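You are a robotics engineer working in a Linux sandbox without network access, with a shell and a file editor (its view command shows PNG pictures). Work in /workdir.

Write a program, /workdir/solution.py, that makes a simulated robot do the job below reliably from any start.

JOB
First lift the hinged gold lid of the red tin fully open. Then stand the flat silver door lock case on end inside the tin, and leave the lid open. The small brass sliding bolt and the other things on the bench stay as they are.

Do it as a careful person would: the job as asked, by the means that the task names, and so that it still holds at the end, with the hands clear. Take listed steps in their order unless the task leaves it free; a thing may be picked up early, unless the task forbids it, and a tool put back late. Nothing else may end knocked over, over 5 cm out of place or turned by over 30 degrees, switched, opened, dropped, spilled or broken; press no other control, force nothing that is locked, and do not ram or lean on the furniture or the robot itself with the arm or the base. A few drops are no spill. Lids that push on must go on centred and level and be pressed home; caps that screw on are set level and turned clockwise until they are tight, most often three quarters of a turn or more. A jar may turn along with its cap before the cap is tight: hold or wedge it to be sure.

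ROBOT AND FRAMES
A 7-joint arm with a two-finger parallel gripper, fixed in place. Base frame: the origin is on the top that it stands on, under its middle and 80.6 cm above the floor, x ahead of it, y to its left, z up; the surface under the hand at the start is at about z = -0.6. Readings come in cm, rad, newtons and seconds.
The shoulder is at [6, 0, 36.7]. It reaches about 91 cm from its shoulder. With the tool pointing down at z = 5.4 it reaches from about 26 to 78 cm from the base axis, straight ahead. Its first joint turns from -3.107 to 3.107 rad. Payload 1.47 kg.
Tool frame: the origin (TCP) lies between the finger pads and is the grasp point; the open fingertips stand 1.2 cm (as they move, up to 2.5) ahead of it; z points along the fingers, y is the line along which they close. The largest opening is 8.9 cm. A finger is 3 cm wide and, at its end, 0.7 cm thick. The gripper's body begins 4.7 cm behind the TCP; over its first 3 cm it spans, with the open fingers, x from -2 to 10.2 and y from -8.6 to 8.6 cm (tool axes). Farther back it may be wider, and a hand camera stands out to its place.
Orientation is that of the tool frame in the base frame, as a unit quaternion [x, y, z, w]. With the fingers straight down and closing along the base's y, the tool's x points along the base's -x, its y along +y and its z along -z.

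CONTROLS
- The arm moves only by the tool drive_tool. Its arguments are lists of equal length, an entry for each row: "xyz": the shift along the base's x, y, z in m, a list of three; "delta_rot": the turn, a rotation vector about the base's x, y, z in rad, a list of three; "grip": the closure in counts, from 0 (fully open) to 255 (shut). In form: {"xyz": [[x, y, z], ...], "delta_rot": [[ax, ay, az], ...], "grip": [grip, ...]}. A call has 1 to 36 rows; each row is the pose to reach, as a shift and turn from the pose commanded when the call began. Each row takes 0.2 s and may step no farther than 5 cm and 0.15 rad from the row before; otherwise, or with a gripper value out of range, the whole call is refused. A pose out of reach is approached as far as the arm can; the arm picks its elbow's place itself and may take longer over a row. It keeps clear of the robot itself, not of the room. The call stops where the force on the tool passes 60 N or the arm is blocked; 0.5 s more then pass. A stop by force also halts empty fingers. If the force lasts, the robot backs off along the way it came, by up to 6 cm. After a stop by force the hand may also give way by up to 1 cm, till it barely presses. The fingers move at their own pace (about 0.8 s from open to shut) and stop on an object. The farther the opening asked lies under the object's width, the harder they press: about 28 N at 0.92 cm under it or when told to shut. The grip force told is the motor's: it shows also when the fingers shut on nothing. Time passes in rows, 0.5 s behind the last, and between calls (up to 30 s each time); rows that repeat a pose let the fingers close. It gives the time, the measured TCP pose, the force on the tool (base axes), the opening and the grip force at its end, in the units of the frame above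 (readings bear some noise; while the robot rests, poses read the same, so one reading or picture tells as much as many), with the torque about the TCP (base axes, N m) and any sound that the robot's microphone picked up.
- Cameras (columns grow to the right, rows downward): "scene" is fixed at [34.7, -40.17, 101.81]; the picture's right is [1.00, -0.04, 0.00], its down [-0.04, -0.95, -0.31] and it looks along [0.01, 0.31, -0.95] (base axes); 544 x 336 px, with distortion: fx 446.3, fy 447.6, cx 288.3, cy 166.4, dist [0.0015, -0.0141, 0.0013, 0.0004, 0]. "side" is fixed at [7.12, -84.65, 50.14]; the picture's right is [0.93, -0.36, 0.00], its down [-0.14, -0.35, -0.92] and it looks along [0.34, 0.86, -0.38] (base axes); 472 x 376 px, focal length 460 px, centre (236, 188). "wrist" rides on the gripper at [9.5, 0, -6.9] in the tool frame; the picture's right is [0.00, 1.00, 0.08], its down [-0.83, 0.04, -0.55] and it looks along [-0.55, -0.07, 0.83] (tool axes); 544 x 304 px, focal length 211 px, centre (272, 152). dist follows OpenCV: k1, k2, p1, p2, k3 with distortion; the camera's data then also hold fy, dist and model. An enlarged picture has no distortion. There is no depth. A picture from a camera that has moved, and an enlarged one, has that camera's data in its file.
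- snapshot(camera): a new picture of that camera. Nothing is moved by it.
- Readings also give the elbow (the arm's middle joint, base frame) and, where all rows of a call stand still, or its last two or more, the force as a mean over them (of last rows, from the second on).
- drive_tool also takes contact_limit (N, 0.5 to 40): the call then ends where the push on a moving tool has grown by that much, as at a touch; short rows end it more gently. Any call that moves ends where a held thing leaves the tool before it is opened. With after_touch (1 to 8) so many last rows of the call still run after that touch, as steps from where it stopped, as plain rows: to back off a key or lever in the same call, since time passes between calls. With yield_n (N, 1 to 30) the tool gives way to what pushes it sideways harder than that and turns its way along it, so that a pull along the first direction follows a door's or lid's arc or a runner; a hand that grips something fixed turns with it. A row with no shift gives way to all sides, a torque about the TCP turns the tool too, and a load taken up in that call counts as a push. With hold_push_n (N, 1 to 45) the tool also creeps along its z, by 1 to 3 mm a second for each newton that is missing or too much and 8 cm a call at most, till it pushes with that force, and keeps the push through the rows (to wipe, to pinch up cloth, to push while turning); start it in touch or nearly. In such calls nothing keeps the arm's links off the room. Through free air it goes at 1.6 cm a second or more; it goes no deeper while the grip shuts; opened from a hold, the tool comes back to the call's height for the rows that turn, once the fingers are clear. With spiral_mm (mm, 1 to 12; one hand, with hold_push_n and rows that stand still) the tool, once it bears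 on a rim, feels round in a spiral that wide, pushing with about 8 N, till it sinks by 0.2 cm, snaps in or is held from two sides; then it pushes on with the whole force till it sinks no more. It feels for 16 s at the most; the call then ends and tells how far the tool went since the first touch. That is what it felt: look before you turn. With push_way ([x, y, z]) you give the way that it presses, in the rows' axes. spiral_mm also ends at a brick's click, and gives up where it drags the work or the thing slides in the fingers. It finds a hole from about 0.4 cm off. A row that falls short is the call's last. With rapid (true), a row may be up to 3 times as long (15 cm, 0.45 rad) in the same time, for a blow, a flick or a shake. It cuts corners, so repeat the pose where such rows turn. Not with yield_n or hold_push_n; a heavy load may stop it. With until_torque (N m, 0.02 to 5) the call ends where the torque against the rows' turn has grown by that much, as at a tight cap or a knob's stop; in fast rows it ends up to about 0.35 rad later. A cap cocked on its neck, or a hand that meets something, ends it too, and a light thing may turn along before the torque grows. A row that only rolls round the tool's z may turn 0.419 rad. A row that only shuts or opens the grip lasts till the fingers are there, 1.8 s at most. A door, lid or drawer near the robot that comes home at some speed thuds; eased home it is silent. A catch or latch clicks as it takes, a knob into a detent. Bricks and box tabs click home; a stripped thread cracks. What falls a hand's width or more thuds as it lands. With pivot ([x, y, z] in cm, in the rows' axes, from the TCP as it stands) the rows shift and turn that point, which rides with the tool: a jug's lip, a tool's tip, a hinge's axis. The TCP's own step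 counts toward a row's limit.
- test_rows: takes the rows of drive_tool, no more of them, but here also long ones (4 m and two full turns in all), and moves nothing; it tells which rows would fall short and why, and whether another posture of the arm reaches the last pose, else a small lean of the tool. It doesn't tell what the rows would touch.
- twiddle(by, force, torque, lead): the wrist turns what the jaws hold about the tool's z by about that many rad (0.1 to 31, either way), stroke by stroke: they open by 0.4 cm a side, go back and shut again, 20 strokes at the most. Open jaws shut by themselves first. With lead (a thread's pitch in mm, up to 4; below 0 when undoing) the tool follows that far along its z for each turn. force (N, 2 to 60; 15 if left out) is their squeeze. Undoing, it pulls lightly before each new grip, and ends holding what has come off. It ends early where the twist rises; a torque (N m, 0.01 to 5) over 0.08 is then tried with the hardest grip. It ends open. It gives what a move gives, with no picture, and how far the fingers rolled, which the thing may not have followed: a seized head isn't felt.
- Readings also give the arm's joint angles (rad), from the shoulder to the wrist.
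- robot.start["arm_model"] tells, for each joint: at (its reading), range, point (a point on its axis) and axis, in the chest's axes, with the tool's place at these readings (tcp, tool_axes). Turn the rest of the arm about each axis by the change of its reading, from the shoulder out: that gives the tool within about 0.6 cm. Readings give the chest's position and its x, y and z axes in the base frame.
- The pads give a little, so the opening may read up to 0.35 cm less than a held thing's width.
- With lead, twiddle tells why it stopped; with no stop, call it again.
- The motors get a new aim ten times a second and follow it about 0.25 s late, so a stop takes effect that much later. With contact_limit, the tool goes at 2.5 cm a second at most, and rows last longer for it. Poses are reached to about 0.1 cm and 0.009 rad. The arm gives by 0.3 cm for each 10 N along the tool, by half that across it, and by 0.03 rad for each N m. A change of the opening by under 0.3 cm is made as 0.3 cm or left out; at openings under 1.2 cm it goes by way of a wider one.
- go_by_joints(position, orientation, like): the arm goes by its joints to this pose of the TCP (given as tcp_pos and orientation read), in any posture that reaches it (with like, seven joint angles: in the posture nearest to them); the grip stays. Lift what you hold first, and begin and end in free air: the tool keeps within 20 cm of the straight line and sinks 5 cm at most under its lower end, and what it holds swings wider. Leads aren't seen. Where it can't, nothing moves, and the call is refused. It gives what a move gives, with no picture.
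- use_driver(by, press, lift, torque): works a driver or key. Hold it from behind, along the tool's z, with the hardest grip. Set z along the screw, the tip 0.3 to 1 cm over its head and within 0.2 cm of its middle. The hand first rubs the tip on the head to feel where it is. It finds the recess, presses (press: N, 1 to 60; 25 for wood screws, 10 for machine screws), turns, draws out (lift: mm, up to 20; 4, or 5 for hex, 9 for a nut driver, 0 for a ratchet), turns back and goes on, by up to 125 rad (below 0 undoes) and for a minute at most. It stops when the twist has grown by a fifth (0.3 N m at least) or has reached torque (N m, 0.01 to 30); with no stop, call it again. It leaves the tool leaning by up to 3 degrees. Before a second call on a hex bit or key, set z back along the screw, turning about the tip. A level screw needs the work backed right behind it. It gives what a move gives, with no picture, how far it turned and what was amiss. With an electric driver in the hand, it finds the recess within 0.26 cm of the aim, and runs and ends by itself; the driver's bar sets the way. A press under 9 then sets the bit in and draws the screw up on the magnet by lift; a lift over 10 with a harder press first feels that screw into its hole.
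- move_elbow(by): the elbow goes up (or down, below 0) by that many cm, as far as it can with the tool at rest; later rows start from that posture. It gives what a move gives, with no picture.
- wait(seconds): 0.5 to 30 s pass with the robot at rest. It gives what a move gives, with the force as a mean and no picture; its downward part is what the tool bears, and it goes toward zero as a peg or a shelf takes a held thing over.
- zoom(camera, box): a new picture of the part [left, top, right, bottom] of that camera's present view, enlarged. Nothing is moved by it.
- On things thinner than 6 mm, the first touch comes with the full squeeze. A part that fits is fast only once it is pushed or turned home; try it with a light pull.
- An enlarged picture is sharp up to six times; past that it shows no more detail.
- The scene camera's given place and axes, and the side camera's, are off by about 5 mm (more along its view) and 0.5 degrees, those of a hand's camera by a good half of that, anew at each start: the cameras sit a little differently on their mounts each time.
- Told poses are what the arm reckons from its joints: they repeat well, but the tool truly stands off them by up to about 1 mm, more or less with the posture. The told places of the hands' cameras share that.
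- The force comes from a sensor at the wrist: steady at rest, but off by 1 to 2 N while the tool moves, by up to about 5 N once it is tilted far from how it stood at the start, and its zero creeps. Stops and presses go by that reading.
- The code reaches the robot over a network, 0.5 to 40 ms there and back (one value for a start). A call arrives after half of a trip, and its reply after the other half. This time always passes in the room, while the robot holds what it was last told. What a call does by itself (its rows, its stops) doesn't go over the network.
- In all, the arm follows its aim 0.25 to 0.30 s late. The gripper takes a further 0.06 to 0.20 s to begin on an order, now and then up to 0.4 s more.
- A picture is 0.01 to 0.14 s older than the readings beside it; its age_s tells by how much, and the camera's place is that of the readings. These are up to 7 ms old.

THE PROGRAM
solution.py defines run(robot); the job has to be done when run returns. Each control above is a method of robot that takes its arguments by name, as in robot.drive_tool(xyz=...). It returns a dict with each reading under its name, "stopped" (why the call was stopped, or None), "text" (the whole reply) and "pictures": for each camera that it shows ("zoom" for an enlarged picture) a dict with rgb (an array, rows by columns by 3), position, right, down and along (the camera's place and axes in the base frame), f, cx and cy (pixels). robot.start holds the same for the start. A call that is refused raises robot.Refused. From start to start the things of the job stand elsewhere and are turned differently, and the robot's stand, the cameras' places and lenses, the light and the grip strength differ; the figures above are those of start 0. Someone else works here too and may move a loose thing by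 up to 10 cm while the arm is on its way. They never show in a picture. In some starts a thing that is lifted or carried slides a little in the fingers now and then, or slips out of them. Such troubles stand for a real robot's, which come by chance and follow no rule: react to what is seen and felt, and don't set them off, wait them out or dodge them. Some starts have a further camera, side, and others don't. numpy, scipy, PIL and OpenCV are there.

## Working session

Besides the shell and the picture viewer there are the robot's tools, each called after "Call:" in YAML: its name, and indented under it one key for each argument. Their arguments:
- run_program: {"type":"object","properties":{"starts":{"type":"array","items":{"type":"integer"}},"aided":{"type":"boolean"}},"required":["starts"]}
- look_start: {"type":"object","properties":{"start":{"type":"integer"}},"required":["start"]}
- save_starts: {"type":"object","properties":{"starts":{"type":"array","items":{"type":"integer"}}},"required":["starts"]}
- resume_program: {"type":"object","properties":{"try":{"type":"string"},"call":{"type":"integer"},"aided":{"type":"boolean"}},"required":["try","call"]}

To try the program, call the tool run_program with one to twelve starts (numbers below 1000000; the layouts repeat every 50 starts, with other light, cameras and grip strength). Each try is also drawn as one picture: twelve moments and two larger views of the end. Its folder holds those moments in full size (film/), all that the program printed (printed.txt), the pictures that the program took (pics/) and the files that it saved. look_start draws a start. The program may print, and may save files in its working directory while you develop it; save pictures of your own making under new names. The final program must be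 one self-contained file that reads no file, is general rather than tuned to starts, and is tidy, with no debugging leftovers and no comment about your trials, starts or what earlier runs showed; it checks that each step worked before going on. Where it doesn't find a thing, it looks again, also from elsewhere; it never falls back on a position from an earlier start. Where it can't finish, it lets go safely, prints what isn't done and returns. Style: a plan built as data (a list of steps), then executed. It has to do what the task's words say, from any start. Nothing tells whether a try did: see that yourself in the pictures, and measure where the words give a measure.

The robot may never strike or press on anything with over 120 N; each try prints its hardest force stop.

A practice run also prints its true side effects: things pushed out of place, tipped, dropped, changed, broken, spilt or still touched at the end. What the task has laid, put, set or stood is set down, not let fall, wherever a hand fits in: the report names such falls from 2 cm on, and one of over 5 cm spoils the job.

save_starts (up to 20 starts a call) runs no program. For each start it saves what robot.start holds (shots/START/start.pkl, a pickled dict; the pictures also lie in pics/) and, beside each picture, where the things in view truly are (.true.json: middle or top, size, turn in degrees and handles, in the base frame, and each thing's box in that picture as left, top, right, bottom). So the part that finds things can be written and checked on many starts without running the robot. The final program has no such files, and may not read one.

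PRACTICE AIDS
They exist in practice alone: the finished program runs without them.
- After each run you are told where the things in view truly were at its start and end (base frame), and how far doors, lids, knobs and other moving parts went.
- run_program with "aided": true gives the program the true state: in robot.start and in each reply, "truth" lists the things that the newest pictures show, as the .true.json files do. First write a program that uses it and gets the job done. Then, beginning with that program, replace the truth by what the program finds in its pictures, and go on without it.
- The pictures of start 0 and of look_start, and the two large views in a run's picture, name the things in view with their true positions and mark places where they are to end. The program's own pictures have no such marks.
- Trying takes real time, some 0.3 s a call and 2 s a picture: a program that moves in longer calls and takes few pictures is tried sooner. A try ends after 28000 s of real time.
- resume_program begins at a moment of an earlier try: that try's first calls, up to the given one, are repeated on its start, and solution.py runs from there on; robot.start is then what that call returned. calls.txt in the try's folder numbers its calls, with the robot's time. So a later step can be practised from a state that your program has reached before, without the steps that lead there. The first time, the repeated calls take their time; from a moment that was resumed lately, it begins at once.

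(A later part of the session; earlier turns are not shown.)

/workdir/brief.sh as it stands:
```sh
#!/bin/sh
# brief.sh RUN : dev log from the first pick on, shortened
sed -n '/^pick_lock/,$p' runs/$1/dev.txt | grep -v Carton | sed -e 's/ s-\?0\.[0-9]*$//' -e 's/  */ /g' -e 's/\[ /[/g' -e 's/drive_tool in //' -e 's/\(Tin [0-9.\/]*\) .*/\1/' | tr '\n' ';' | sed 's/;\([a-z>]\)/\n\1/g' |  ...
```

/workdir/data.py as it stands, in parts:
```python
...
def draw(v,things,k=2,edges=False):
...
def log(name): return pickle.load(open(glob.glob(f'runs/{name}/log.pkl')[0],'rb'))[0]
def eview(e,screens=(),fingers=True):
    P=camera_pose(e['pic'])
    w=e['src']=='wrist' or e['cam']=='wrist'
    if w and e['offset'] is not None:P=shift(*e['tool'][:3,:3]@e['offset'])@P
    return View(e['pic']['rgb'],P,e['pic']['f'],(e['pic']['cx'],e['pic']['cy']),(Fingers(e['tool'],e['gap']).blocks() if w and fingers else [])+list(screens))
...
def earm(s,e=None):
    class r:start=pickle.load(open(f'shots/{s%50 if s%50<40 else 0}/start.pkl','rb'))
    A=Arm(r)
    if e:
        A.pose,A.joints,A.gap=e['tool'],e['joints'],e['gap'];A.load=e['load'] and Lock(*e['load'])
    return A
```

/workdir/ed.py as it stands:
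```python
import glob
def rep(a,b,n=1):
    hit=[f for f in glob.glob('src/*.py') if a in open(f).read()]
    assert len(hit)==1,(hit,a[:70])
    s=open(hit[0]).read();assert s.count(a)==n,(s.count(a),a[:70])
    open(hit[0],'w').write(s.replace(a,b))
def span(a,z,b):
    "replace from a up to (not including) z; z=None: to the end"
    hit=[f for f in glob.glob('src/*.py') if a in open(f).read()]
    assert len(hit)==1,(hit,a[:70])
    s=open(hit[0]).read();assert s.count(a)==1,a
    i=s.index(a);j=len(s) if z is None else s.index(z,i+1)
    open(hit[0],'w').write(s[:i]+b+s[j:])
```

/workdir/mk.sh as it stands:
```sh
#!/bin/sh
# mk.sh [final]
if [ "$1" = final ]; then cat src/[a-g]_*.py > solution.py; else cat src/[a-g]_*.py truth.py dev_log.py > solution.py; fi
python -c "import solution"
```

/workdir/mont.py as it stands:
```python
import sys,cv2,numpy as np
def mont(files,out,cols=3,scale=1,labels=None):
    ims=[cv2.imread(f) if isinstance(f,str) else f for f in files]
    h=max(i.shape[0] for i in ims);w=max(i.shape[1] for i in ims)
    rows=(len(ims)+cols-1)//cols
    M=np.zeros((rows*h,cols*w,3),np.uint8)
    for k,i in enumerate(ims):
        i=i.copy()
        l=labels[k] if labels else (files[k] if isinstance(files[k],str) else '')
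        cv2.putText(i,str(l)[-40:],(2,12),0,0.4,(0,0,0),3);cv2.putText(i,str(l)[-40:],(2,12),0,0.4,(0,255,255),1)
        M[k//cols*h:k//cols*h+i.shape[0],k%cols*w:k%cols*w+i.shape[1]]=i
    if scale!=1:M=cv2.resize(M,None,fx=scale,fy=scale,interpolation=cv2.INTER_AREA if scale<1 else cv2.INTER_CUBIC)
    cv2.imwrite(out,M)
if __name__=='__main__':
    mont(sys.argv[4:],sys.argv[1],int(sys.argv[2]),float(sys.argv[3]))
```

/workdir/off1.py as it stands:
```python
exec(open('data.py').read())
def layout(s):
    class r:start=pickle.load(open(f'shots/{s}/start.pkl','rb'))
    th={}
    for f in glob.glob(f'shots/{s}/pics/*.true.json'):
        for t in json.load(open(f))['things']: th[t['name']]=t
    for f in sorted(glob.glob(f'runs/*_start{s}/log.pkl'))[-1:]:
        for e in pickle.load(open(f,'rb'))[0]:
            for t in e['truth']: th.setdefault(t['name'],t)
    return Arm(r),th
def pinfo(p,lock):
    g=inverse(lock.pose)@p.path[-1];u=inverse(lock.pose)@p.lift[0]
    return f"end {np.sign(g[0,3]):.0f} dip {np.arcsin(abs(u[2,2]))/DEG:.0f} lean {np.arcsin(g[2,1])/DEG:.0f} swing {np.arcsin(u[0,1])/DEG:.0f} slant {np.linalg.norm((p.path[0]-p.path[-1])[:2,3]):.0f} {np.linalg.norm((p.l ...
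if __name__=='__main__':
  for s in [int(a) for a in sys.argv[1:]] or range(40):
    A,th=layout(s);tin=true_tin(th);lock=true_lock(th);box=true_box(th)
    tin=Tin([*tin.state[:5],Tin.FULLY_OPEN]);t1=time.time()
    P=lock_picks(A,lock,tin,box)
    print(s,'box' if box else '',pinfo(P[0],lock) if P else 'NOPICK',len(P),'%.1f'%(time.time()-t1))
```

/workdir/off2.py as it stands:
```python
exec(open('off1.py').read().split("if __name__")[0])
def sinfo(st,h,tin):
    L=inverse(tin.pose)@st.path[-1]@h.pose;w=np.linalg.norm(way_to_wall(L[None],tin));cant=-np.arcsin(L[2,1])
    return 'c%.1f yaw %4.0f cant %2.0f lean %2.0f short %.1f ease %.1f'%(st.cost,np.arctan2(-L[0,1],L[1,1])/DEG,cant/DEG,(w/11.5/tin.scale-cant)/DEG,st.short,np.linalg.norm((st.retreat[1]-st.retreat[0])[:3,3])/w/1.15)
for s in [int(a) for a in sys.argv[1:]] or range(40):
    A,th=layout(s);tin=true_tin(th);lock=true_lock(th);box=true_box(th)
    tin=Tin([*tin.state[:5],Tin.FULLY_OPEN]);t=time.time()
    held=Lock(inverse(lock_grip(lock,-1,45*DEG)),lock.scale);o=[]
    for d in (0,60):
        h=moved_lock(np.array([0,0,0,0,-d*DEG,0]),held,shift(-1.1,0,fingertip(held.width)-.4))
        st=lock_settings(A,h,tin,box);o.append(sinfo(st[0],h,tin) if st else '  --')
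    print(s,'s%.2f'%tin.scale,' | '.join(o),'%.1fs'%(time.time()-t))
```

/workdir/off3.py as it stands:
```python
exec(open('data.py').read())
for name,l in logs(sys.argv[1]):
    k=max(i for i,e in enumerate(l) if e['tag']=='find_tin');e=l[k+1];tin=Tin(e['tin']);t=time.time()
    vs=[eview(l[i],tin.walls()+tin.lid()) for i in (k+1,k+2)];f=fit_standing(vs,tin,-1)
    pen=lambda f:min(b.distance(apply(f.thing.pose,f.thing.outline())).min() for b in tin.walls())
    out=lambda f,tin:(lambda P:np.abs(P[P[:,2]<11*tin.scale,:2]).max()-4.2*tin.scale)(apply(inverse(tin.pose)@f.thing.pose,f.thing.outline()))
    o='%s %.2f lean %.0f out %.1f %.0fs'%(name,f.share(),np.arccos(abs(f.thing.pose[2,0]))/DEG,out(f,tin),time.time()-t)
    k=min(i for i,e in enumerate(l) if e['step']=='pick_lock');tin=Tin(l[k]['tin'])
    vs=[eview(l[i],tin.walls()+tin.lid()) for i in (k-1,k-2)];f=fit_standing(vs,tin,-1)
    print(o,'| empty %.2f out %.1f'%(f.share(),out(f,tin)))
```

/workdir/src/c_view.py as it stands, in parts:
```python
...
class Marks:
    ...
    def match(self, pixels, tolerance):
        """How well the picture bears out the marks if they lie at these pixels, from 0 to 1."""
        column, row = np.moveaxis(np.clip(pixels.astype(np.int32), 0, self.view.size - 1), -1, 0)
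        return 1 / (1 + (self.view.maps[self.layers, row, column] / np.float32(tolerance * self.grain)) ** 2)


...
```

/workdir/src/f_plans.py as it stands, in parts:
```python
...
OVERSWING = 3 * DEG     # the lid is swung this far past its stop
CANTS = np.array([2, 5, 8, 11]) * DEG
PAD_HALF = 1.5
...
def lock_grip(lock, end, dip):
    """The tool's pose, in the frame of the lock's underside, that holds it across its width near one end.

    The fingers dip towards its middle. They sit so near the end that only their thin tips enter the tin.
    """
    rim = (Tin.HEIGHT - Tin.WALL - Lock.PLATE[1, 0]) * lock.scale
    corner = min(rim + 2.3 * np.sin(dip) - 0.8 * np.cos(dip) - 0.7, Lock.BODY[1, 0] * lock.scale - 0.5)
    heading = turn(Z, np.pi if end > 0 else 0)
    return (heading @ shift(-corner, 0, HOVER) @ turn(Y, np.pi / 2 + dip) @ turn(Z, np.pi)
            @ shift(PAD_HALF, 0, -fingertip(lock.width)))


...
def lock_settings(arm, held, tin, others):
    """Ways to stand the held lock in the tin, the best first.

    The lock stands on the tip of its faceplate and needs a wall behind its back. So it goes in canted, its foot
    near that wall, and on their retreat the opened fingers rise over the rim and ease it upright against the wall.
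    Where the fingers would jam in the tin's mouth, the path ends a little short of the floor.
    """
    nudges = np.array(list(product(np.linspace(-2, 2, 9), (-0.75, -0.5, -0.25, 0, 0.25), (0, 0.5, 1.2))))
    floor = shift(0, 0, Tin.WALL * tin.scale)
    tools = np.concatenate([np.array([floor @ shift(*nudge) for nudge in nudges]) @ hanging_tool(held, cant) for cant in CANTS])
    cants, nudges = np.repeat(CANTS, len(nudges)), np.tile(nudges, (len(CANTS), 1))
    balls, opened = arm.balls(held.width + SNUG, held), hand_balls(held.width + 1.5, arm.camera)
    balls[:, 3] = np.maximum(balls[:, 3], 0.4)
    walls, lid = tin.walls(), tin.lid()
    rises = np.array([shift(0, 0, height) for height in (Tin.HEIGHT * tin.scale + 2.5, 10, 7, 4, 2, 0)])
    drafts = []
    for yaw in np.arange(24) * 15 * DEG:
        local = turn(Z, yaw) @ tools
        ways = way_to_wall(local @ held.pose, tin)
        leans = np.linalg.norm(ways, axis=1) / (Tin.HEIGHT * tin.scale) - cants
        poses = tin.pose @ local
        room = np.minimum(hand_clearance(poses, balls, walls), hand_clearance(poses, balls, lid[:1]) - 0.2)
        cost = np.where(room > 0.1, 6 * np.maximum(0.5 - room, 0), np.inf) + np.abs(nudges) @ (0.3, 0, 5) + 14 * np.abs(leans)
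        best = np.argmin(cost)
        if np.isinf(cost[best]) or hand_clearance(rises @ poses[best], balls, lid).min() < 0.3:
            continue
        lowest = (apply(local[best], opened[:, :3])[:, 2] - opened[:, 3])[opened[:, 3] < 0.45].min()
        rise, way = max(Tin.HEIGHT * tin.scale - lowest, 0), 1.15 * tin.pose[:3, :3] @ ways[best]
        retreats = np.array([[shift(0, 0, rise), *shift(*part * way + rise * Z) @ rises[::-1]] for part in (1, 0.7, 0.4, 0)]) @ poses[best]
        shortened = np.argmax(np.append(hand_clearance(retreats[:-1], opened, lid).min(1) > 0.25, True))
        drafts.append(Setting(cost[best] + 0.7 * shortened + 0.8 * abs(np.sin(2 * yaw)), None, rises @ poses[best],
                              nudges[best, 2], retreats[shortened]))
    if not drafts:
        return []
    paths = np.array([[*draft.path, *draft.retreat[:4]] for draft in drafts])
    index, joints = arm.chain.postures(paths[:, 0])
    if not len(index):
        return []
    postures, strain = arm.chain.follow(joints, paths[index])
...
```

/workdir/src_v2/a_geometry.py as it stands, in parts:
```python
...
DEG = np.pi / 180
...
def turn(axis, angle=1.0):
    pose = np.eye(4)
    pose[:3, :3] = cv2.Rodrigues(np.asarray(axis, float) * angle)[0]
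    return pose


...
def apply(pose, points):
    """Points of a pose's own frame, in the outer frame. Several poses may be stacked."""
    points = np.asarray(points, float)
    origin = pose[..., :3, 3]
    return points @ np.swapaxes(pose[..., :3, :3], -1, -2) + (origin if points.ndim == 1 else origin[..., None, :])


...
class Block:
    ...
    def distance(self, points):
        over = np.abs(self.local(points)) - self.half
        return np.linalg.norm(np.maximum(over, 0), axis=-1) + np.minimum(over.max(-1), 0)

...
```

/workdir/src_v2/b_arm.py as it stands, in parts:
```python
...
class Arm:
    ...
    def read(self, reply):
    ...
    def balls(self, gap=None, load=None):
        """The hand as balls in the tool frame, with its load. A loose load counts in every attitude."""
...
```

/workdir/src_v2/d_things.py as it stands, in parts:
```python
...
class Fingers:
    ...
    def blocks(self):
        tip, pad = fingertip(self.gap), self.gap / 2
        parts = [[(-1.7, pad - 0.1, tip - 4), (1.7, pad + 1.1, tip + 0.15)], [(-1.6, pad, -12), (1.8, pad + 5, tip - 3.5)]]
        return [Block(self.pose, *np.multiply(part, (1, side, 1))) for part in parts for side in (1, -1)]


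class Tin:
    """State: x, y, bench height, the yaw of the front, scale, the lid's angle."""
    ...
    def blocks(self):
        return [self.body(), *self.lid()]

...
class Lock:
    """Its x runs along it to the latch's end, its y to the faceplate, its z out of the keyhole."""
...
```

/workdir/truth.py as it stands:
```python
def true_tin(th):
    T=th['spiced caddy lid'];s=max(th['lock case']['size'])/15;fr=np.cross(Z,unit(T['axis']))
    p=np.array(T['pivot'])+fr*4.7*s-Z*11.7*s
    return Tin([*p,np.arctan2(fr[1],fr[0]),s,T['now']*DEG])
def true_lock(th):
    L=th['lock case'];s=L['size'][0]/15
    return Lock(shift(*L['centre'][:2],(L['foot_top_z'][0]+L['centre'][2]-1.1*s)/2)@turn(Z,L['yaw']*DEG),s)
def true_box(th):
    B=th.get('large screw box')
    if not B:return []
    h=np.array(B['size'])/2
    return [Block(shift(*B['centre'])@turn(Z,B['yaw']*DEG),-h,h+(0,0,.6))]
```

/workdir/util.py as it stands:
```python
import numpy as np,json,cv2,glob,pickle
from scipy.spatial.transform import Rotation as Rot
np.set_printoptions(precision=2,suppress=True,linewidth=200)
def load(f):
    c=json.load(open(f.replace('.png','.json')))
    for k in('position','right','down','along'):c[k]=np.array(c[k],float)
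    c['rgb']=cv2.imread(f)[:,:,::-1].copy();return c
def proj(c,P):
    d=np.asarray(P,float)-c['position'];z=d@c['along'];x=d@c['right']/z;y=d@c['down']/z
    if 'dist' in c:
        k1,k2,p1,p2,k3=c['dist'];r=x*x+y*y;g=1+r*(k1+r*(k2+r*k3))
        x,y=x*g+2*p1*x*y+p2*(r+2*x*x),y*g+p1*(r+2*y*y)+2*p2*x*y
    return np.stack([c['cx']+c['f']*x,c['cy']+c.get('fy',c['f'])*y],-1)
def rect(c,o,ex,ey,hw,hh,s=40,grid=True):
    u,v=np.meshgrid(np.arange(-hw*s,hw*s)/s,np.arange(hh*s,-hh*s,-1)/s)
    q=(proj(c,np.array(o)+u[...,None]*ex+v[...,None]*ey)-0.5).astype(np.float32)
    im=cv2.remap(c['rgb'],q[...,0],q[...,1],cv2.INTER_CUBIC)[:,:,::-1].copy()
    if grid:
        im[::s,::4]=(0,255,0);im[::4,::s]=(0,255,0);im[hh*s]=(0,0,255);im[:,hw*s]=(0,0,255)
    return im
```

```bash
cd /workdir && python - <<'E'
from ed import *
span("    rim = (Tin.HEIGHT - Tin.WALL","    heading = turn(Z","    corner = min(3.3 + 2.3 * np.sin(dip) - 0.8 * np.cos(dip), Lock.BODY[1, 0] * lock.scale - 0.4)\n")
rep("    for yaw in np.arange(24) * 15 * DEG:\n        local = turn(Z, yaw) @ tools","    for side, skew in product(range(0, 360, 90), (0, -8, 8, -16, 16, -32, 32)):\n        local = turn(Z, (side + skew) * DEG) @ tools")
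rep("0.8 * abs(np.sin(2 * yaw))","(skew / 13) ** 2")
rep("    Where the fingers would jam","    Square to the walls, its latch keeps it from sliding far over.\n    Where the fingers would jam")
rep("14 * np.abs(leans)","8 * np.abs(leans)")
rep("(0, 0.5, 1.2))))","(0, 0.35, 0.7, 1.3))))")
rep("(-0.75, -0.5, -0.25, 0, 0.25)","(-0.45, -0.3, -0.15, 0, 0.15)")
rep("CANTS = np.array([2, 5, 8, 11]) * DEG","CANTS = np.array([2, 4.5, 7]) * DEG")
E
(python off2.py $(seq 0 19) > /tmp/a & python off2.py $(seq 20 39) > /tmp/b; wait); cat /tmp/a /tmp/b | sed -e 's/cant//g;s/lean//g;s/short//g;s/ease//g;s/yaw//g;s/  */ /g'
```

```text
0 s0.96 c3.0 -8 4 3 0.0 1.0 | c1.7 180 2 4 0.0 1.0 3.0s
1 s1.02 c2.6 -0 4 2 0.0 1.0 | c2.3 0 2 4 0.0 1.0 3.0s
2 s1.03 c3.7 82 4 2 0.0 1.0 | c2.3 -0 2 4 0.0 1.0 3.0s
3 s1.07 c3.6 82 4 4 0.0 1.0 | c2.1 0 4 3 0.0 1.0 3.0s
4 s0.93 c3.5 90 4 2 0.0 1.0 | c2.6 180 2 4 0.0 1.0 3.0s
5 s1.07 c3.0 -8 7 1 0.0 1.0 | c2.7 0 4 3 0.0 1.0 3.0s
6 s0.99 c3.1 -8 4 3 0.0 1.0 | c2.5 -0 2 4 0.0 1.0 3.0s
7 s0.99 c2.8 0 4 2 0.0 1.0 | c2.9 180 2 4 0.0 1.0 3.1s
8 s0.98 c3.1 -0 4 2 0.0 1.0 | c2.2 180 2 4 0.0 1.0 2.4s
9 s0.98 c3.3 82 4 3 0.0 1.0 | c2.1 180 2 4 0.0 1.0 2.8s
10 s1.06 c3.5 82 4 4 0.0 1.0 | c3.2 -0 4 3 0.0 1.0 2.8s
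11 s0.96 c3.3 82 4 3 0.0 1.0 | c3.0 180 2 4 0.0 1.0 2.7s
12 s1.03 c3.6 82 4 2 0.0 1.0 | c2.4 -0 2 4 0.0 1.0 2.7s
13 s1.01 c2.8 0 4 2 0.0 1.0 | c2.4 -0 2 4 0.0 1.0 2.9s
14 s1.01 c2.7 0 4 2 0.0 1.0 | c2.4 0 2 4 0.0 1.0 2.9s
15 s1.07 c3.6 82 4 4 0.0 1.0 | c2.5 -0 4 3 0.0 1.0 2.9s
16 s0.97 c3.0 0 4 2 0.0 1.0 | c2.6 0 2 4 0.0 1.0 3.0s
17 s0.97 c3.0 0 5 2 0.0 1.0 | c2.2 180 2 4 0.0 1.0 3.0s
18 s0.92 c3.0 0 4 2 0.0 1.0 | c1.9 180 2 4 0.0 1.0 3.1s
19 s1.03 c2.7 -0 4 2 0.0 1.0 | c2.3 -0 2 4 0.0 1.0 3.1s
20 s1.01 c2.8 0 4 2 0.0 1.0 | c2.4 -0 2 4 0.0 1.0 2.9s
21 s0.98 c3.1 0 4 2 0.0 1.0 | c2.3 180 2 4 0.0 1.0 3.0s
22 s1.03 c2.9 -0 4 3 0.0 1.0 | c3.6 0 2 4 0.0 1.0 3.0s
23 s0.95 c3.4 82 4 3 0.0 1.0 | c2.0 180 2 4 0.0 1.0 3.1s
24 s1.06 c5.5 -90 4 3 0.0 0.0 | c2.1 0 4 3 0.0 1.0 3.0s
25 s1.05 c3.6 82 4 4 0.0 1.0 | c3.0 0 4 3 0.0 1.0 3.1s
26 s1.07 c3.6 82 4 4 0.0 1.0 | c3.4 0 4 3 0.0 1.0 3.0s
27 s1.05 c6.0 -82 4 1 0.0 0.0 | -- 2.9s
28 s0.96 c3.1 -8 4 3 0.0 1.0 | c2.7 -0 2 4 0.0 1.0 3.1s
29 s1.07 c3.1 -0 4 3 0.0 1.0 | c2.5 -0 4 3 0.0 1.0 3.1s
30 s0.99 c2.8 -0 4 2 0.0 1.0 | c2.6 180 2 4 0.0 1.0 3.0s
31 s0.98 c2.9 -0 4 2 0.0 1.0 | c2.5 -0 2 4 0.0 1.0 3.1s
32 s0.98 c3.0 -0 4 2 0.0 1.0 | c3.3 180 2 4 0.0 1.0 3.1s
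33 s0.95 c3.1 -8 4 3 0.0 1.0 | c1.7 180 2 4 0.0 1.0 3.0s
34 s0.93 c5.7 -90 4 2 0.0 0.0 | c3.1 180 2 4 0.0 1.0 3.0s
35 s0.99 c2.8 0 4 2 0.0 1.0 | c3.0 180 2 4 0.0 1.0 3.1s
36 s0.97 c3.3 82 4 3 0.0 1.0 | c2.1 180 2 4 0.0 1.0 3.1s
37 s0.93 c3.1 -0 4 2 0.0 1.0 | c5.6 -98 7 2 0.0 0.0 2.4s
38 s1.07 c3.6 82 4 4 0.0 1.0 | c4.2 8 2 4 0.0 1.0 2.5s
39 s0.97 c3.3 82 4 3 0.0 1.0 | c2.9 -0 2 4 0.0 1.0 2.5s
```

```bash
cd /workdir && ./mk.sh
cat > res.py <<'E'
exec(open('data.py').read())
import re
for d in sorted(glob.glob(f'runs/{sys.argv[1]}_*'),key=lambda d:int(d.split('start')[1])):
    T=open(d+'/dev.txt').read().split('\n');L=[x for x in T if ' Lock ' in x][-1]
    st=np.array(re.search(r'/\d+ \[(.*?)\]',L).group(1).split(),float)
    sh=lambda k:[float(x.split()[2].split('/')[0]) for x in T if f' {k} ' in x]
    print(d[5:],'lean %.0f'%(np.hypot(*st[3:5])/DEG) if len(st)==6 else '--',' '.join(x.split()[0][0]+x.split()[0].split('_')[-1][0] for x in T if re.match(r'[a-z_]+ #',x)),'| min share tin %.2f lock %.2f'%(min(sh('Tin')),min(sh('Lock'))),'carton',sh('Carton'),'short',[x.split()[2] for x in T if ' short ' in x and x.startswith('  c')][-1:],'ref',sum('refused' in x for x in T),T[-2].split()[-1])
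E
```

```text
(no output)
```

Call:
run_program:
  starts: [8,2,24,34,10,12]
  aided: true

```text
start 8: the program ran to its end; ended at 199 s after 123 calls; force stops 0; side effects: none; picture: runs/014_start8/film.png
truly, at the start (base frame, cm): spiced caddy lid middle [13.2, -57.6, 11.7], turned to -0.0 degrees (shut 0.0, open 105.0); lock case middle [43.8, -56.5, 1.1], turned -48.0 degrees; inside of the spiced caddy top [13.3, -57.6, 0.2], turned -137.0 degrees
truly, at the end (base frame, cm): spiced caddy lid middle [17.2, -62.3, 15.9], turned to 105.0 degrees (shut 0.0, open 105.0); lock case middle [13.4, -57.7, 6.9], turned -138.0 degrees; inside of the spiced caddy top [13.1, -57.8, 0.2], turned -138.0 degrees; spiced tea caddy middle [13.1, -57.8, 5.6], turned -138.0 degrees; lock latch middle [11.1, -60.1, 5.1], slid to 0.12 (shut 0.0, open 1.1); bolt knob middle [30.7, -48.9, 1.4], slid to -0.0 (shut 0.0, open 3.2); barrel bolt middle [30.8, -49.4, 0.9], turned -80.0 degrees; digital caliper middle [13.0, -38.1, 0.5], turned -83.0 degrees; blue clamp jaw middle [25.1, -35.3, 1.0], slid to -3.62 (shut -3.6, open 11.4); caliper jaw middle [13.5, -31.9, 0.7], slid to -0.0 (shut 0.0, open 11.0); sliding clamp middle [23.9, -36.9, 1.0], turned -93.0 degrees; gauge fence middle [32.4, -30.6, 2.2], slid to 0.0 (shut 0.0, open 8.6); door spindle middle [39.3, -60.7, 0.4], turned -54.0 degrees; pencil gauge middle [32.6, -27.4, 2.1], turned -93.0 degrees; door spindle middle [38.4, -66.1, 0.4], turned -18.0 degrees; grinding disc middle [56.4, -44.9, 9.8], turned -70.0 degrees
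truly, parts that move: spiced caddy lid turns from 0 (shut) to 105 (open) degrees: -0 at the start, -0 to 105 on the way, 105 at the end; bevel tongue turns from 0 (shut) to 90 (open) degrees: 0 at the start, 0 to 0 on the way, 0 at the end; gauge fence slides from 0 (shut) to 86 (open) mm: 0 at the start, 0 to 0 on the way, 0 at the end; steel butt hinge leaf turns from 0 (shut) to 175 (open) degrees: -0 at the start, -0 to -0 on the way, -0 at the end; red clamp jaw slides from -36 (shut) to 114 (open) mm: -36.2 at the start, -36.2 to -36.2 on the way, -36.2 at the end; strap hinge leaf turns from 0 (shut) to 175 (open) degrees: -0 at the start, -0 to -0 on the way, -0 at the end; brass butt hinge leaf turns from 0 (shut) to 175 (open) degrees: -0 at the start, -0 to -0 on the way, -0 at the end; caliper jaw slides from 0 (shut) to 110 (open) mm: -0 at the start, -0 to -0 on the way, -0 at the end
Done: the lid is open and the lock case stands in the tin.

start 2: the program ran to its end; ended at 169 s after 98 calls; force stops 0; side effects: none; picture: runs/014_start2/film.png
truly, at the start (base frame, cm): spiced caddy lid middle [6.3, -56.9, 11.5], turned to -0.0 degrees (shut 0.0, open 105.0); lock case middle [48.8, -51.6, 0.3], turned -38.0 degrees; spiced tea caddy middle [6.2, -56.8, 5.1], turned 52.0 degrees; digital caliper middle [12.1, -35.3, -0.4], turned -49.0 degrees; caliper jaw middle [9.0, -29.8, -0.1], slid to -0.0 (shut 0.0, open 11.0); blue clamp jaw middle [26.9, -31.9, 0.1], slid to -3.28 (shut -3.3, open 10.3); sliding clamp middle [26.0, -33.5, 0.1], turned -87.0 degrees
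truly, at the end (base frame, cm): spiced caddy lid middle [0.8, -52.4, 15.9], turned to 105.0 degrees (shut 0.0, open 105.0); lock case middle [6.1, -56.7, 6.5], turned 134.0 degrees; inside of the spiced caddy top [5.8, -56.5, -0.7], turned 50.0 degrees; lock latch middle [3.5, -54.4, 4.6], slid to 0.1 (shut 0.0, open 1.1); spiced tea caddy middle [5.8, -56.5, 5.1], turned 50.0 degrees; digital caliper middle [12.1, -35.3, -0.4], turned -49.0 degrees; caliper jaw middle [9.0, -29.8, -0.1], slid to -0.0 (shut 0.0, open 11.0)
truly, parts that move: spiced caddy lid turns from 0 (shut) to 105 (open) degrees: -0 at the start, -0 to 105 on the way, 105 at the end; caliper jaw slides from 0 (shut) to 110 (open) mm: -0 at the start, -0 to -0 on the way, -0 at the end; blue clamp jaw slides from -33 (shut) to 103 (open) mm: -32.8 at the start, -32.8 to -32.8 on the way, -32.8 at the end; gauge fence slides from 0 (shut) to 75 (open) mm: 0 at the start, 0 to 0 on the way, 0 at the end; bevel tongue turns from 0 (shut) to 90 (open) degrees: 0 at the start, 0 to 0 on the way, 0 at the end; strap hinge leaf turns from 0 (shut) to 175 (open) degrees: -0 at the start, -0 to -0 on the way, -0 at the end; red clamp jaw slides from -33 (shut) to 103 (open) mm: -32.8 at the start, -32.8 to -32.8 on the way, -32.8 at the end; steel butt hinge leaf turns from 0 (shut) to 175 (open) degrees: -0 at the start, -0 to -0 on the way, -0 at the end
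Done: the lid is open and the lock case stands in the tin.

start 24: the program ran to its end; ended at 198 s after 118 calls; force stops 0; side effects: none; picture: runs/014_start24/film.png
truly, at the start (base frame, cm): spiced caddy lid middle [68.2, -8.7, 12.4], turned to 7.7 degrees (shut 0.0, open 105.0); lock case middle [75.9, 39.1, 0.2], turned 34.0 degrees; inside of the spiced caddy top [68.1, -8.7, -0.8], turned 50.0 degrees; pencil gauge middle [45.9, 30.2, 0.9], turned -7.0 degrees; masking film roll middle [41.7, 57.3, 6.3], turned -7.0 degrees; steel butt hinge leaf middle [37.9, 38.4, -0.8], turned to -0.0 degrees (shut 0.0, open 175.0); bevel tongue middle [27.5, 32.3, 1.0], turned to 0.0 degrees (shut 0.0, open 90.0); strap hinge middle [40.9, 38.4, -0.8], turned -7.0 degrees; gauge fence middle [48.6, 29.9, 1.0], slid to 0.0 (shut 0.0, open 7.4); steel butt hinge middle [34.0, 38.8, -0.8], turned -6.0 degrees; sliding bevel middle [27.7, 32.3, -0.1], turned 10.0 degrees; strap hinge leaf middle [48.0, 37.5, -0.8], turned to -0.0 degrees (shut 0.0, open 175.0); brass butt hinge leaf middle [28.3, 41.0, -0.8], turned to -0.0 degrees (shut 0.0, open 175.0); red clamp jaw middle [30.3, 23.4, 0.1], slid to -3.62 (shut -3.6, open 11.4); brass butt hinge middle [25.1, 41.8, -0.8], turned -14.0 degrees; grinding disc middle [64.1, 51.6, 7.6], turned 13.0 degrees
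truly, at the end (base frame, cm): spiced caddy lid middle [63.4, -4.8, 16.2], turned to 104.0 degrees (shut 0.0, open 105.0); lock case middle [66.8, -8.6, 7.3], turned -36.0 degrees; inside of the spiced caddy top [68.6, -8.7, -0.8], turned 53.0 degrees; lock latch middle [69.6, -10.2, 4.7], slid to -0.0 (shut 0.0, open 1.2); spiced tea caddy middle [68.6, -8.7, 5.1], turned 53.0 degrees; digital caliper middle [55.8, 11.4, -0.5], turned -7.0 degrees; caliper jaw middle [49.8, 13.4, -0.3], slid to -0.0 (shut 0.0, open 11.0)
truly, parts that move: spiced caddy lid turns from 0 (shut) to 105 (open) degrees: 7.7 at the start, 5.3 to 105 on the way, 104 at the end; steel butt hinge leaf turns from 0 (shut) to 175 (open) degrees: -0 at the start, -0 to -0 on the way, -0 at the end; bevel tongue turns from 0 (shut) to 90 (open) degrees: 0 at the start, 0 to 0 on the way, 0 at the end; gauge fence slides from 0 (shut) to 74 (open) mm: 0 at the start, 0 to 0 on the way, 0 at the end; strap hinge leaf turns from 0 (shut) to 175 (open) degrees: -0 at the start, -0 to -0 on the way, -0 at the end; brass butt hinge leaf turns from 0 (shut) to 175 (open) degrees: -0 at the start, -0 to -0 on the way, -0 at the end; red clamp jaw slides from -36 (shut) to 114 (open) mm: -36.2 at the start, -36.2 to -36.2 on the way, -36.2 at the end; caliper jaw slides from 0 (shut) to 110 (open) mm: -0 at the start, -0 to -0 on the way, -0 at the end
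Could not open the lid fully: the lid is not where it was
Done: the lid is open and the lock case stands in the tin.

start 34: the program ran to its end; ended at 226 s after 132 calls; force stops 0; side effects: none; picture: runs/014_start34/film.png
truly, at the start (base frame, cm): spiced caddy lid middle [70.2, 11.3, 10.4], turned to -0.0 degrees (shut 0.0, open 105.0); lock case middle [68.0, 48.7, 0.3], turned 46.0 degrees
truly, at the end (base frame, cm): spiced caddy lid middle [64.8, 14.6, 14.3], turned to 104.1 degrees (shut 0.0, open 105.0); lock case middle [68.3, 11.8, 6.5], turned -30.0 degrees; inside of the spiced caddy top [69.7, 11.7, -0.5], turned 60.0 degrees; lock latch middle [70.9, 10.6, 4.2], slid to -0.0 (shut 0.0, open 1.0); spiced tea caddy middle [69.7, 11.7, 4.6], turned 60.0 degrees; digital caliper middle [51.2, 17.9, -0.2], turned 2.0 degrees; caliper jaw middle [45.0, 19.0, 0.0], slid to -0.0 (shut 0.0, open 11.0); bolt knob middle [57.5, 34.4, 0.5], slid to -0.0 (shut 0.0, open 2.9); blue clamp jaw middle [48.8, 29.5, 0.3], slid to -3.64 (shut -3.6, open 11.4); barrel bolt middle [58.0, 34.2, 0.2], turned -13.0 degrees; sliding clamp middle [50.7, 28.7, 0.3], turned 10.0 degrees
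truly, parts that move: spiced caddy lid turns from 0 (shut) to 105 (open) degrees: -0 at the start, -0 to 105 on the way, 104.1 at the end; caliper jaw slides from 0 (shut) to 110 (open) mm: -0 at the start, -0 to -0 on the way, -0 at the end; blue clamp jaw slides from -36 (shut) to 114 (open) mm: -36.4 at the start, -36.4 to -36.4 on the way, -36.4 at the end; bolt knob slides from 0 (shut) to 29 (open) mm: -0 at the start, -0 to -0 on the way, -0 at the end; top leg of the rule turns from 0 (shut) to 180 (open) degrees: 0 at the start, 0 to 0 on the way, 0 at the end; gauge fence slides from 0 (shut) to 75 (open) mm: 0 at the start, 0 to 0 on the way, 0 at the end; third leg of the rule turns from 0 (shut) to 180 (open) degrees: 0 at the start, 0 to 0 on the way, 0 at the end; second leg of the rule turns from 0 (shut) to 180 (open) degrees: 0 at the start, 0 to 0 on the way, 0 at the end
Could not pick up the lock case: the lock case does not sit in the fingers as it should
Done: the lid is open and the lock case stands in the tin.

start 10: the program ran to its end; ended at 265 s after 156 calls; force stops 0; side effects: none; picture: runs/014_start10/film.png
truly, at the start (base frame, cm): spiced caddy lid middle [37.7, 14.6, 12.7], turned to 5.3 degrees (shut 0.0, open 105.0); lock case middle [30.9, 47.1, 0.7], turned 34.0 degrees; grinding disc middle [18.6, 59.6, 8.6], turned 21.0 degrees
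truly, at the end (base frame, cm): spiced caddy lid middle [43.7, 17.5, 16.7], turned to 105.0 degrees (shut 0.0, open 105.0); lock case middle [36.3, 13.9, 7.9], turned 8.0 degrees; spiced tea caddy middle [37.7, 14.6, 5.6], turned -65.0 degrees; lock latch middle [39.2, 15.2, 5.1], slid to -0.0 (shut 0.0, open 1.2); digital caliper middle [16.9, 16.2, 0.0], turned -1.0 degrees; caliper jaw middle [10.8, 17.6, 0.2], slid to -0.0 (shut 0.0, open 11.0); blue clamp jaw middle [9.8, 27.6, 0.5], slid to -3.64 (shut -3.6, open 11.4); bolt knob middle [18.0, 36.8, 0.9], slid to -0.0 (shut 0.0, open 3.2); barrel bolt middle [18.5, 36.5, 0.5], turned -24.0 degrees; sliding clamp middle [11.5, 26.5, 0.5], turned -1.0 degrees; door spindle middle [34.7, 43.5, -0.1], turned 39.0 degrees; door spindle middle [40.0, 41.5, -0.1], turned 72.0 degrees; gauge fence middle [4.2, 36.1, 1.6], slid to 0.0 (shut 0.0, open 8.0); pencil gauge middle [1.2, 36.6, 1.5], turned -10.0 degrees; grinding disc middle [18.6, 59.6, 8.6], turned 21.0 degrees; strap hinge leaf middle [5.6, 49.7, -0.3], turned to -0.0 degrees (shut 0.0, open 175.0)
truly, parts that move: spiced caddy lid turns from 0 (shut) to 105 (open) degrees: 5.3 at the start, 4.3 to 105 on the way, 105 at the end; caliper jaw slides from 0 (shut) to 110 (open) mm: -0 at the start, -0 to -0 on the way, -0 at the end; blue clamp jaw slides from -36 (shut) to 114 (open) mm: -36.4 at the start, -36.4 to -36.4 on the way, -36.4 at the end; bolt knob slides from 0 (shut) to 32 (open) mm: -0 at the start, -0 to -0 on the way, -0 at the end; gauge fence slides from 0 (shut) to 80 (open) mm: 0 at the start, 0 to 0 on the way, 0 at the end; lock latch slides from 0 (shut) to 12 (open) mm: -0 at the start, -0 to -0 on the way, -0 at the end; strap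 hinge leaf turns from 0 (shut) to 175 (open) degrees: -0 at the start, -0 to -0 on the way, -0 at the end; steel butt hinge leaf turns from 0 (shut) to 175 (open) degrees: -0 at the start, -0 to -0 on the way, -0 at the end
Could not open the lid fully: the lid is not where it was
Could not open the lid fully: the lid is not where it was
Done: the lid is open and the lock case stands in the tin.

start 12: the program ran to its end; ended at 197 s after 121 calls; force stops 0; side effects: none; picture: runs/014_start12/film.png
truly, at the start (base frame, cm): spiced caddy lid middle [20.3, -51.6, 13.2], turned to 16.5 degrees (shut 0.0, open 105.0); lock case middle [44.6, -52.9, 0.6], turned -55.0 degrees; spiced tea caddy middle [20.4, -51.8, 5.4], turned 16.0 degrees
truly, at the end (base frame, cm): spiced caddy lid middle [18.9, -45.7, 16.2], turned to 105.0 degrees (shut 0.0, open 105.0); lock case middle [19.2, -53.7, 7.5], turned 69.0 degrees; inside of the spiced caddy top [20.3, -52.0, -0.4], turned 12.0 degrees; lock latch middle [19.1, -50.5, 5.0], slid to -0.0 (shut 0.0, open 1.1); spiced tea caddy middle [20.3, -52.0, 5.4], turned 12.0 degrees; digital caliper middle [15.2, -35.2, -0.1], turned -92.0 degrees; bolt knob middle [35.8, -40.8, 0.8], slid to -0.0 (shut 0.0, open 3.1); barrel bolt middle [35.7, -41.4, 0.4], turned -100.0 degrees; caliper jaw middle [16.7, -29.1, 0.2], slid to -0.0 (shut 0.0, open 11.0); door spindle middle [40.6, -56.7, -0.1], turned -49.0 degrees; door spindle middle [39.7, -63.2, -0.1], turned -3.0 degrees; blue clamp jaw middle [29.0, -28.4, 0.4], slid to -3.45 (shut -3.5, open 10.8); sliding clamp middle [27.7, -29.8, 0.4], turned -97.0 degrees; grinding disc middle [51.2, -38.7, 9.2], turned -22.0 degrees; gauge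 fence middle [34.8, -25.5, 1.5], slid to 0.0 (shut 0.0, open 7.9)
truly, parts that move: spiced caddy lid turns from 0 (shut) to 105 (open) degrees: 16.5 at the start, 16.5 to 105 on the way, 105 at the end; gauge fence slides from 0 (shut) to 79 (open) mm: 0 at the start, 0 to 0 on the way, 0 at the end; strap hinge leaf turns from 0 (shut) to 175 (open) degrees: -0 at the start, -0 to -0 on the way, -0 at the end; blue clamp jaw slides from -35 (shut) to 108 (open) mm: -34.5 at the start, -34.5 to -34.5 on the way, -34.5 at the end; bevel tongue turns from 0 (shut) to 90 (open) degrees: 0 at the start, 0 to 0 on the way, 0 at the end; steel butt hinge leaf turns from 0 (shut) to 175 (open) degrees: -0 at the start, -0 to -0 on the way, -0 at the end; red clamp jaw slides from -35 (shut) to 108 (open) mm: -34.5 at the start, -34.5 to -34.5 on the way, -34.5 at the end; brass butt hinge leaf turns from 0 (shut) to 175 (open) degrees: -0 at the start, -0 to -0 on the way, -0 at the end
Done: the lid is open and the lock case stands in the tin.
```

```bash
cd /workdir && python res.py 014; for s in 24 10; do grep -B8 "^>> Could" runs/014_start$s/dev.txt | grep -v "Lock\|Carton" | sed 's/  */ /g'| cut -c1-150; done; ./brief.sh 014_start12 | grep -A2 '^stand' | cut -c1-600; grep "left the tool" runs/014_start34/dev.txt
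```

```text
014_start2 lean 14 cc ft fl sl ft pl sl ft fl ee | min share tin 0.40 lock 0.39 carton [0.51] short ['0.0'] ref 0 204s
014_start8 lean 14 cc ft fl sl ft sl ft pl sl ft fl ee | min share tin 0.46 lock 0.43 carton [0.58] short ['0.0'] ref 0 227s
014_start10 lean 1 cc ft fl sl ft sl ft sl ft pl sl ft fl ee | min share tin 0.22 lock 0.39 carton [0.58] short ['0.0'] ref 0 290s
014_start12 lean 3 cc ft fl sl ft sl ft pl sl ft fl ee | min share tin 0.41 lock 0.40 carton [0.5] short ['0.0'] ref 0 227s
014_start24 lean 1 cc ft fl sl ft sl ft pl sl ft fl ee | min share tin 0.14 lock 0.42 carton [0.51] short ['0.3'] ref 0 228s
014_start34 lean 2 cc ft fl sl ft pl ft fl pl sl ft fl ee | min share tin 0.46 lock 0.43 carton [0.48, 0.5] short ['0.0'] ref 0 260s
find_lock #13 20s
swing_lid #25 60s
 width 0.4 to 108 c2.2 [0. 1. 0.]
 [11] Tin 0.33/53 [68.3 -8.79 -0.86 5.59 1.05 0.11] err [ 0.17 -0.1 0.14 -0.2 -0.07 0.65]
 [12] Tin 0.14/65 [68.2 -8.49 -0.81 5.6 1.05 0.17] err [-0.35 -0.19 0.19 -3.74 -0.07 4.14]
>> Could not open the lid fully: the lid is not where it was
find_lock #14 28s
swing_lid #25 61s
 width 0.4 to 108 c2.7 [-0. 1. 0.]
 [12] Tin 0.34/49 [37.65 14.47 -0.66 3.59 1.06 0.08] err [-0.13 -0.24 -0.16 1.13 0.02 -0.56]
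 [13] Tin 0.25/55 [37.61 14.66 -0.59 3.59 1.06 0.09] err [-0.16 -0.05 -0.09 0.67 0.03 -0.1 ]
>> Could not open the lid fully: the lid is not where it was
find_tin #41 81s
 [15] Tin 0.50/246 [37.71 14.61 -0.63 3.58 1.07 0.08] err [-0.06 -0.1 -0.13 0.53 0.07 -0.62]
swing_lid #50 93s
 width 0.4 to 108 c2.8 [-0. 1. 0.]
 [16] Tin 0.31/48 [37.6 14.34 -0.67 3.59 1.07 0.08] err [-0.17 -0.37 -0.17 0.77 0.06 -0.97]
 [17] Tin 0.22/56 [37.65 14.68 -0.62 3.59 1.07 0.09] err [-0.12 -0.04 -0.12 0.81 0.07 -0.38]
>> Could not open the lid fully: the lid is not where it was
stand_lock #88 162s; c3.9 short 0.0 [-0.17 -0.81 -0.56]; [21] Lock 0.51/73 [-0.21 -0.01 0.14 -0.01 0.02 0.02] err [0.03 -0.05 0.11]; [22] Tin 0.48/62; [23] Tin 0.55/38; stop#102 row 14: TOUCH [21.49, -51.9, 12.56] [0.1, -0.3, -2.9] [0.01, -0.09, -0.02]; stop#103 row 4: TOUCH [21.47, -51.84, 12.55] [0.0, -0.3, -2.7] [0.01, -0.09, -0.02]; left 0.80 [0. -0.3 -2.7]
find_tin #107 207s; [25] Tin 0.47/212
find_lock #115 217s; [27] Lock 0.40/87 [1.48 -1.98 0.51 0.03 0.05 -0.09] err [-0.08 -0.03 -0.09]
  stop#65 drive_tool in row 7: the held thing left the tool; the commanded pose is now the measured one [64.65, 45.16, 6.67] [0.5, -0.9, 0.3] [0.06, 0.05, 0.12]
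```

```bash
cd /workdir && cat > /tmp/t.py <<'E'
exec(open('data.py').read())
ims=[]
for n,idx in (('014_start24',(11,12)),('014_start10',(12,13))):
    l=log(n)
    for i in idx:
        e=l[i];tin=Tin(e['tin']);ims.append(draw(eview(e),[tin],1));t=true_tin(e['th'])
        A=earm(int(n[9:]),e);b=A.balls();P=apply(e['tool'],b[:,:3])
        for nm,bl in zip('body lid tab'.split(),tin.blocks()):
            d=bl.distance(P)-b[:,3];print(nm,'%.2f'%d.min(),b[d.argmin()],end=' ')
        print(t.state)
mont(ims,'/tmp/m.png',2,1)
E
python /tmp/t.py
```

```text
body 0.48 [ 1.17 -1.33  0.63  0.4 ] lid 0.74 [ 1.17 -1.33  0.63  0.4 ] tab 1.46 [1.17 1.33 2.17 0.4 ] [68.13 -8.68 -1.   -0.69  1.06  0.1 ]
body 0.35 [ 0.75 -2.06 -2.1   0.75] lid 0.71 [ 1.17 -1.33  2.17  0.4 ] tab 0.74 [ 1.17 -1.33  2.17  0.4 ] [68.55 -8.3  -1.   -0.62  1.06  0.09]
body 0.26 [ 1.17 -1.34  0.63  0.4 ] lid 0.71 [ 1.17 -1.34  2.17  0.4 ] tab 1.43 [ 1.17 -1.34  2.17  0.4 ] [37.78 14.71 -0.5  -2.71  1.06  0.09]
body 0.25 [ 1.17 -1.34  2.17  0.4 ] lid 0.75 [ 1.17 -1.34 -0.9   0.4 ] tab 0.75 [ 1.17 -1.34 -0.39  0.4 ] [37.78 14.71 -0.5  -2.71  1.06  0.09]
```

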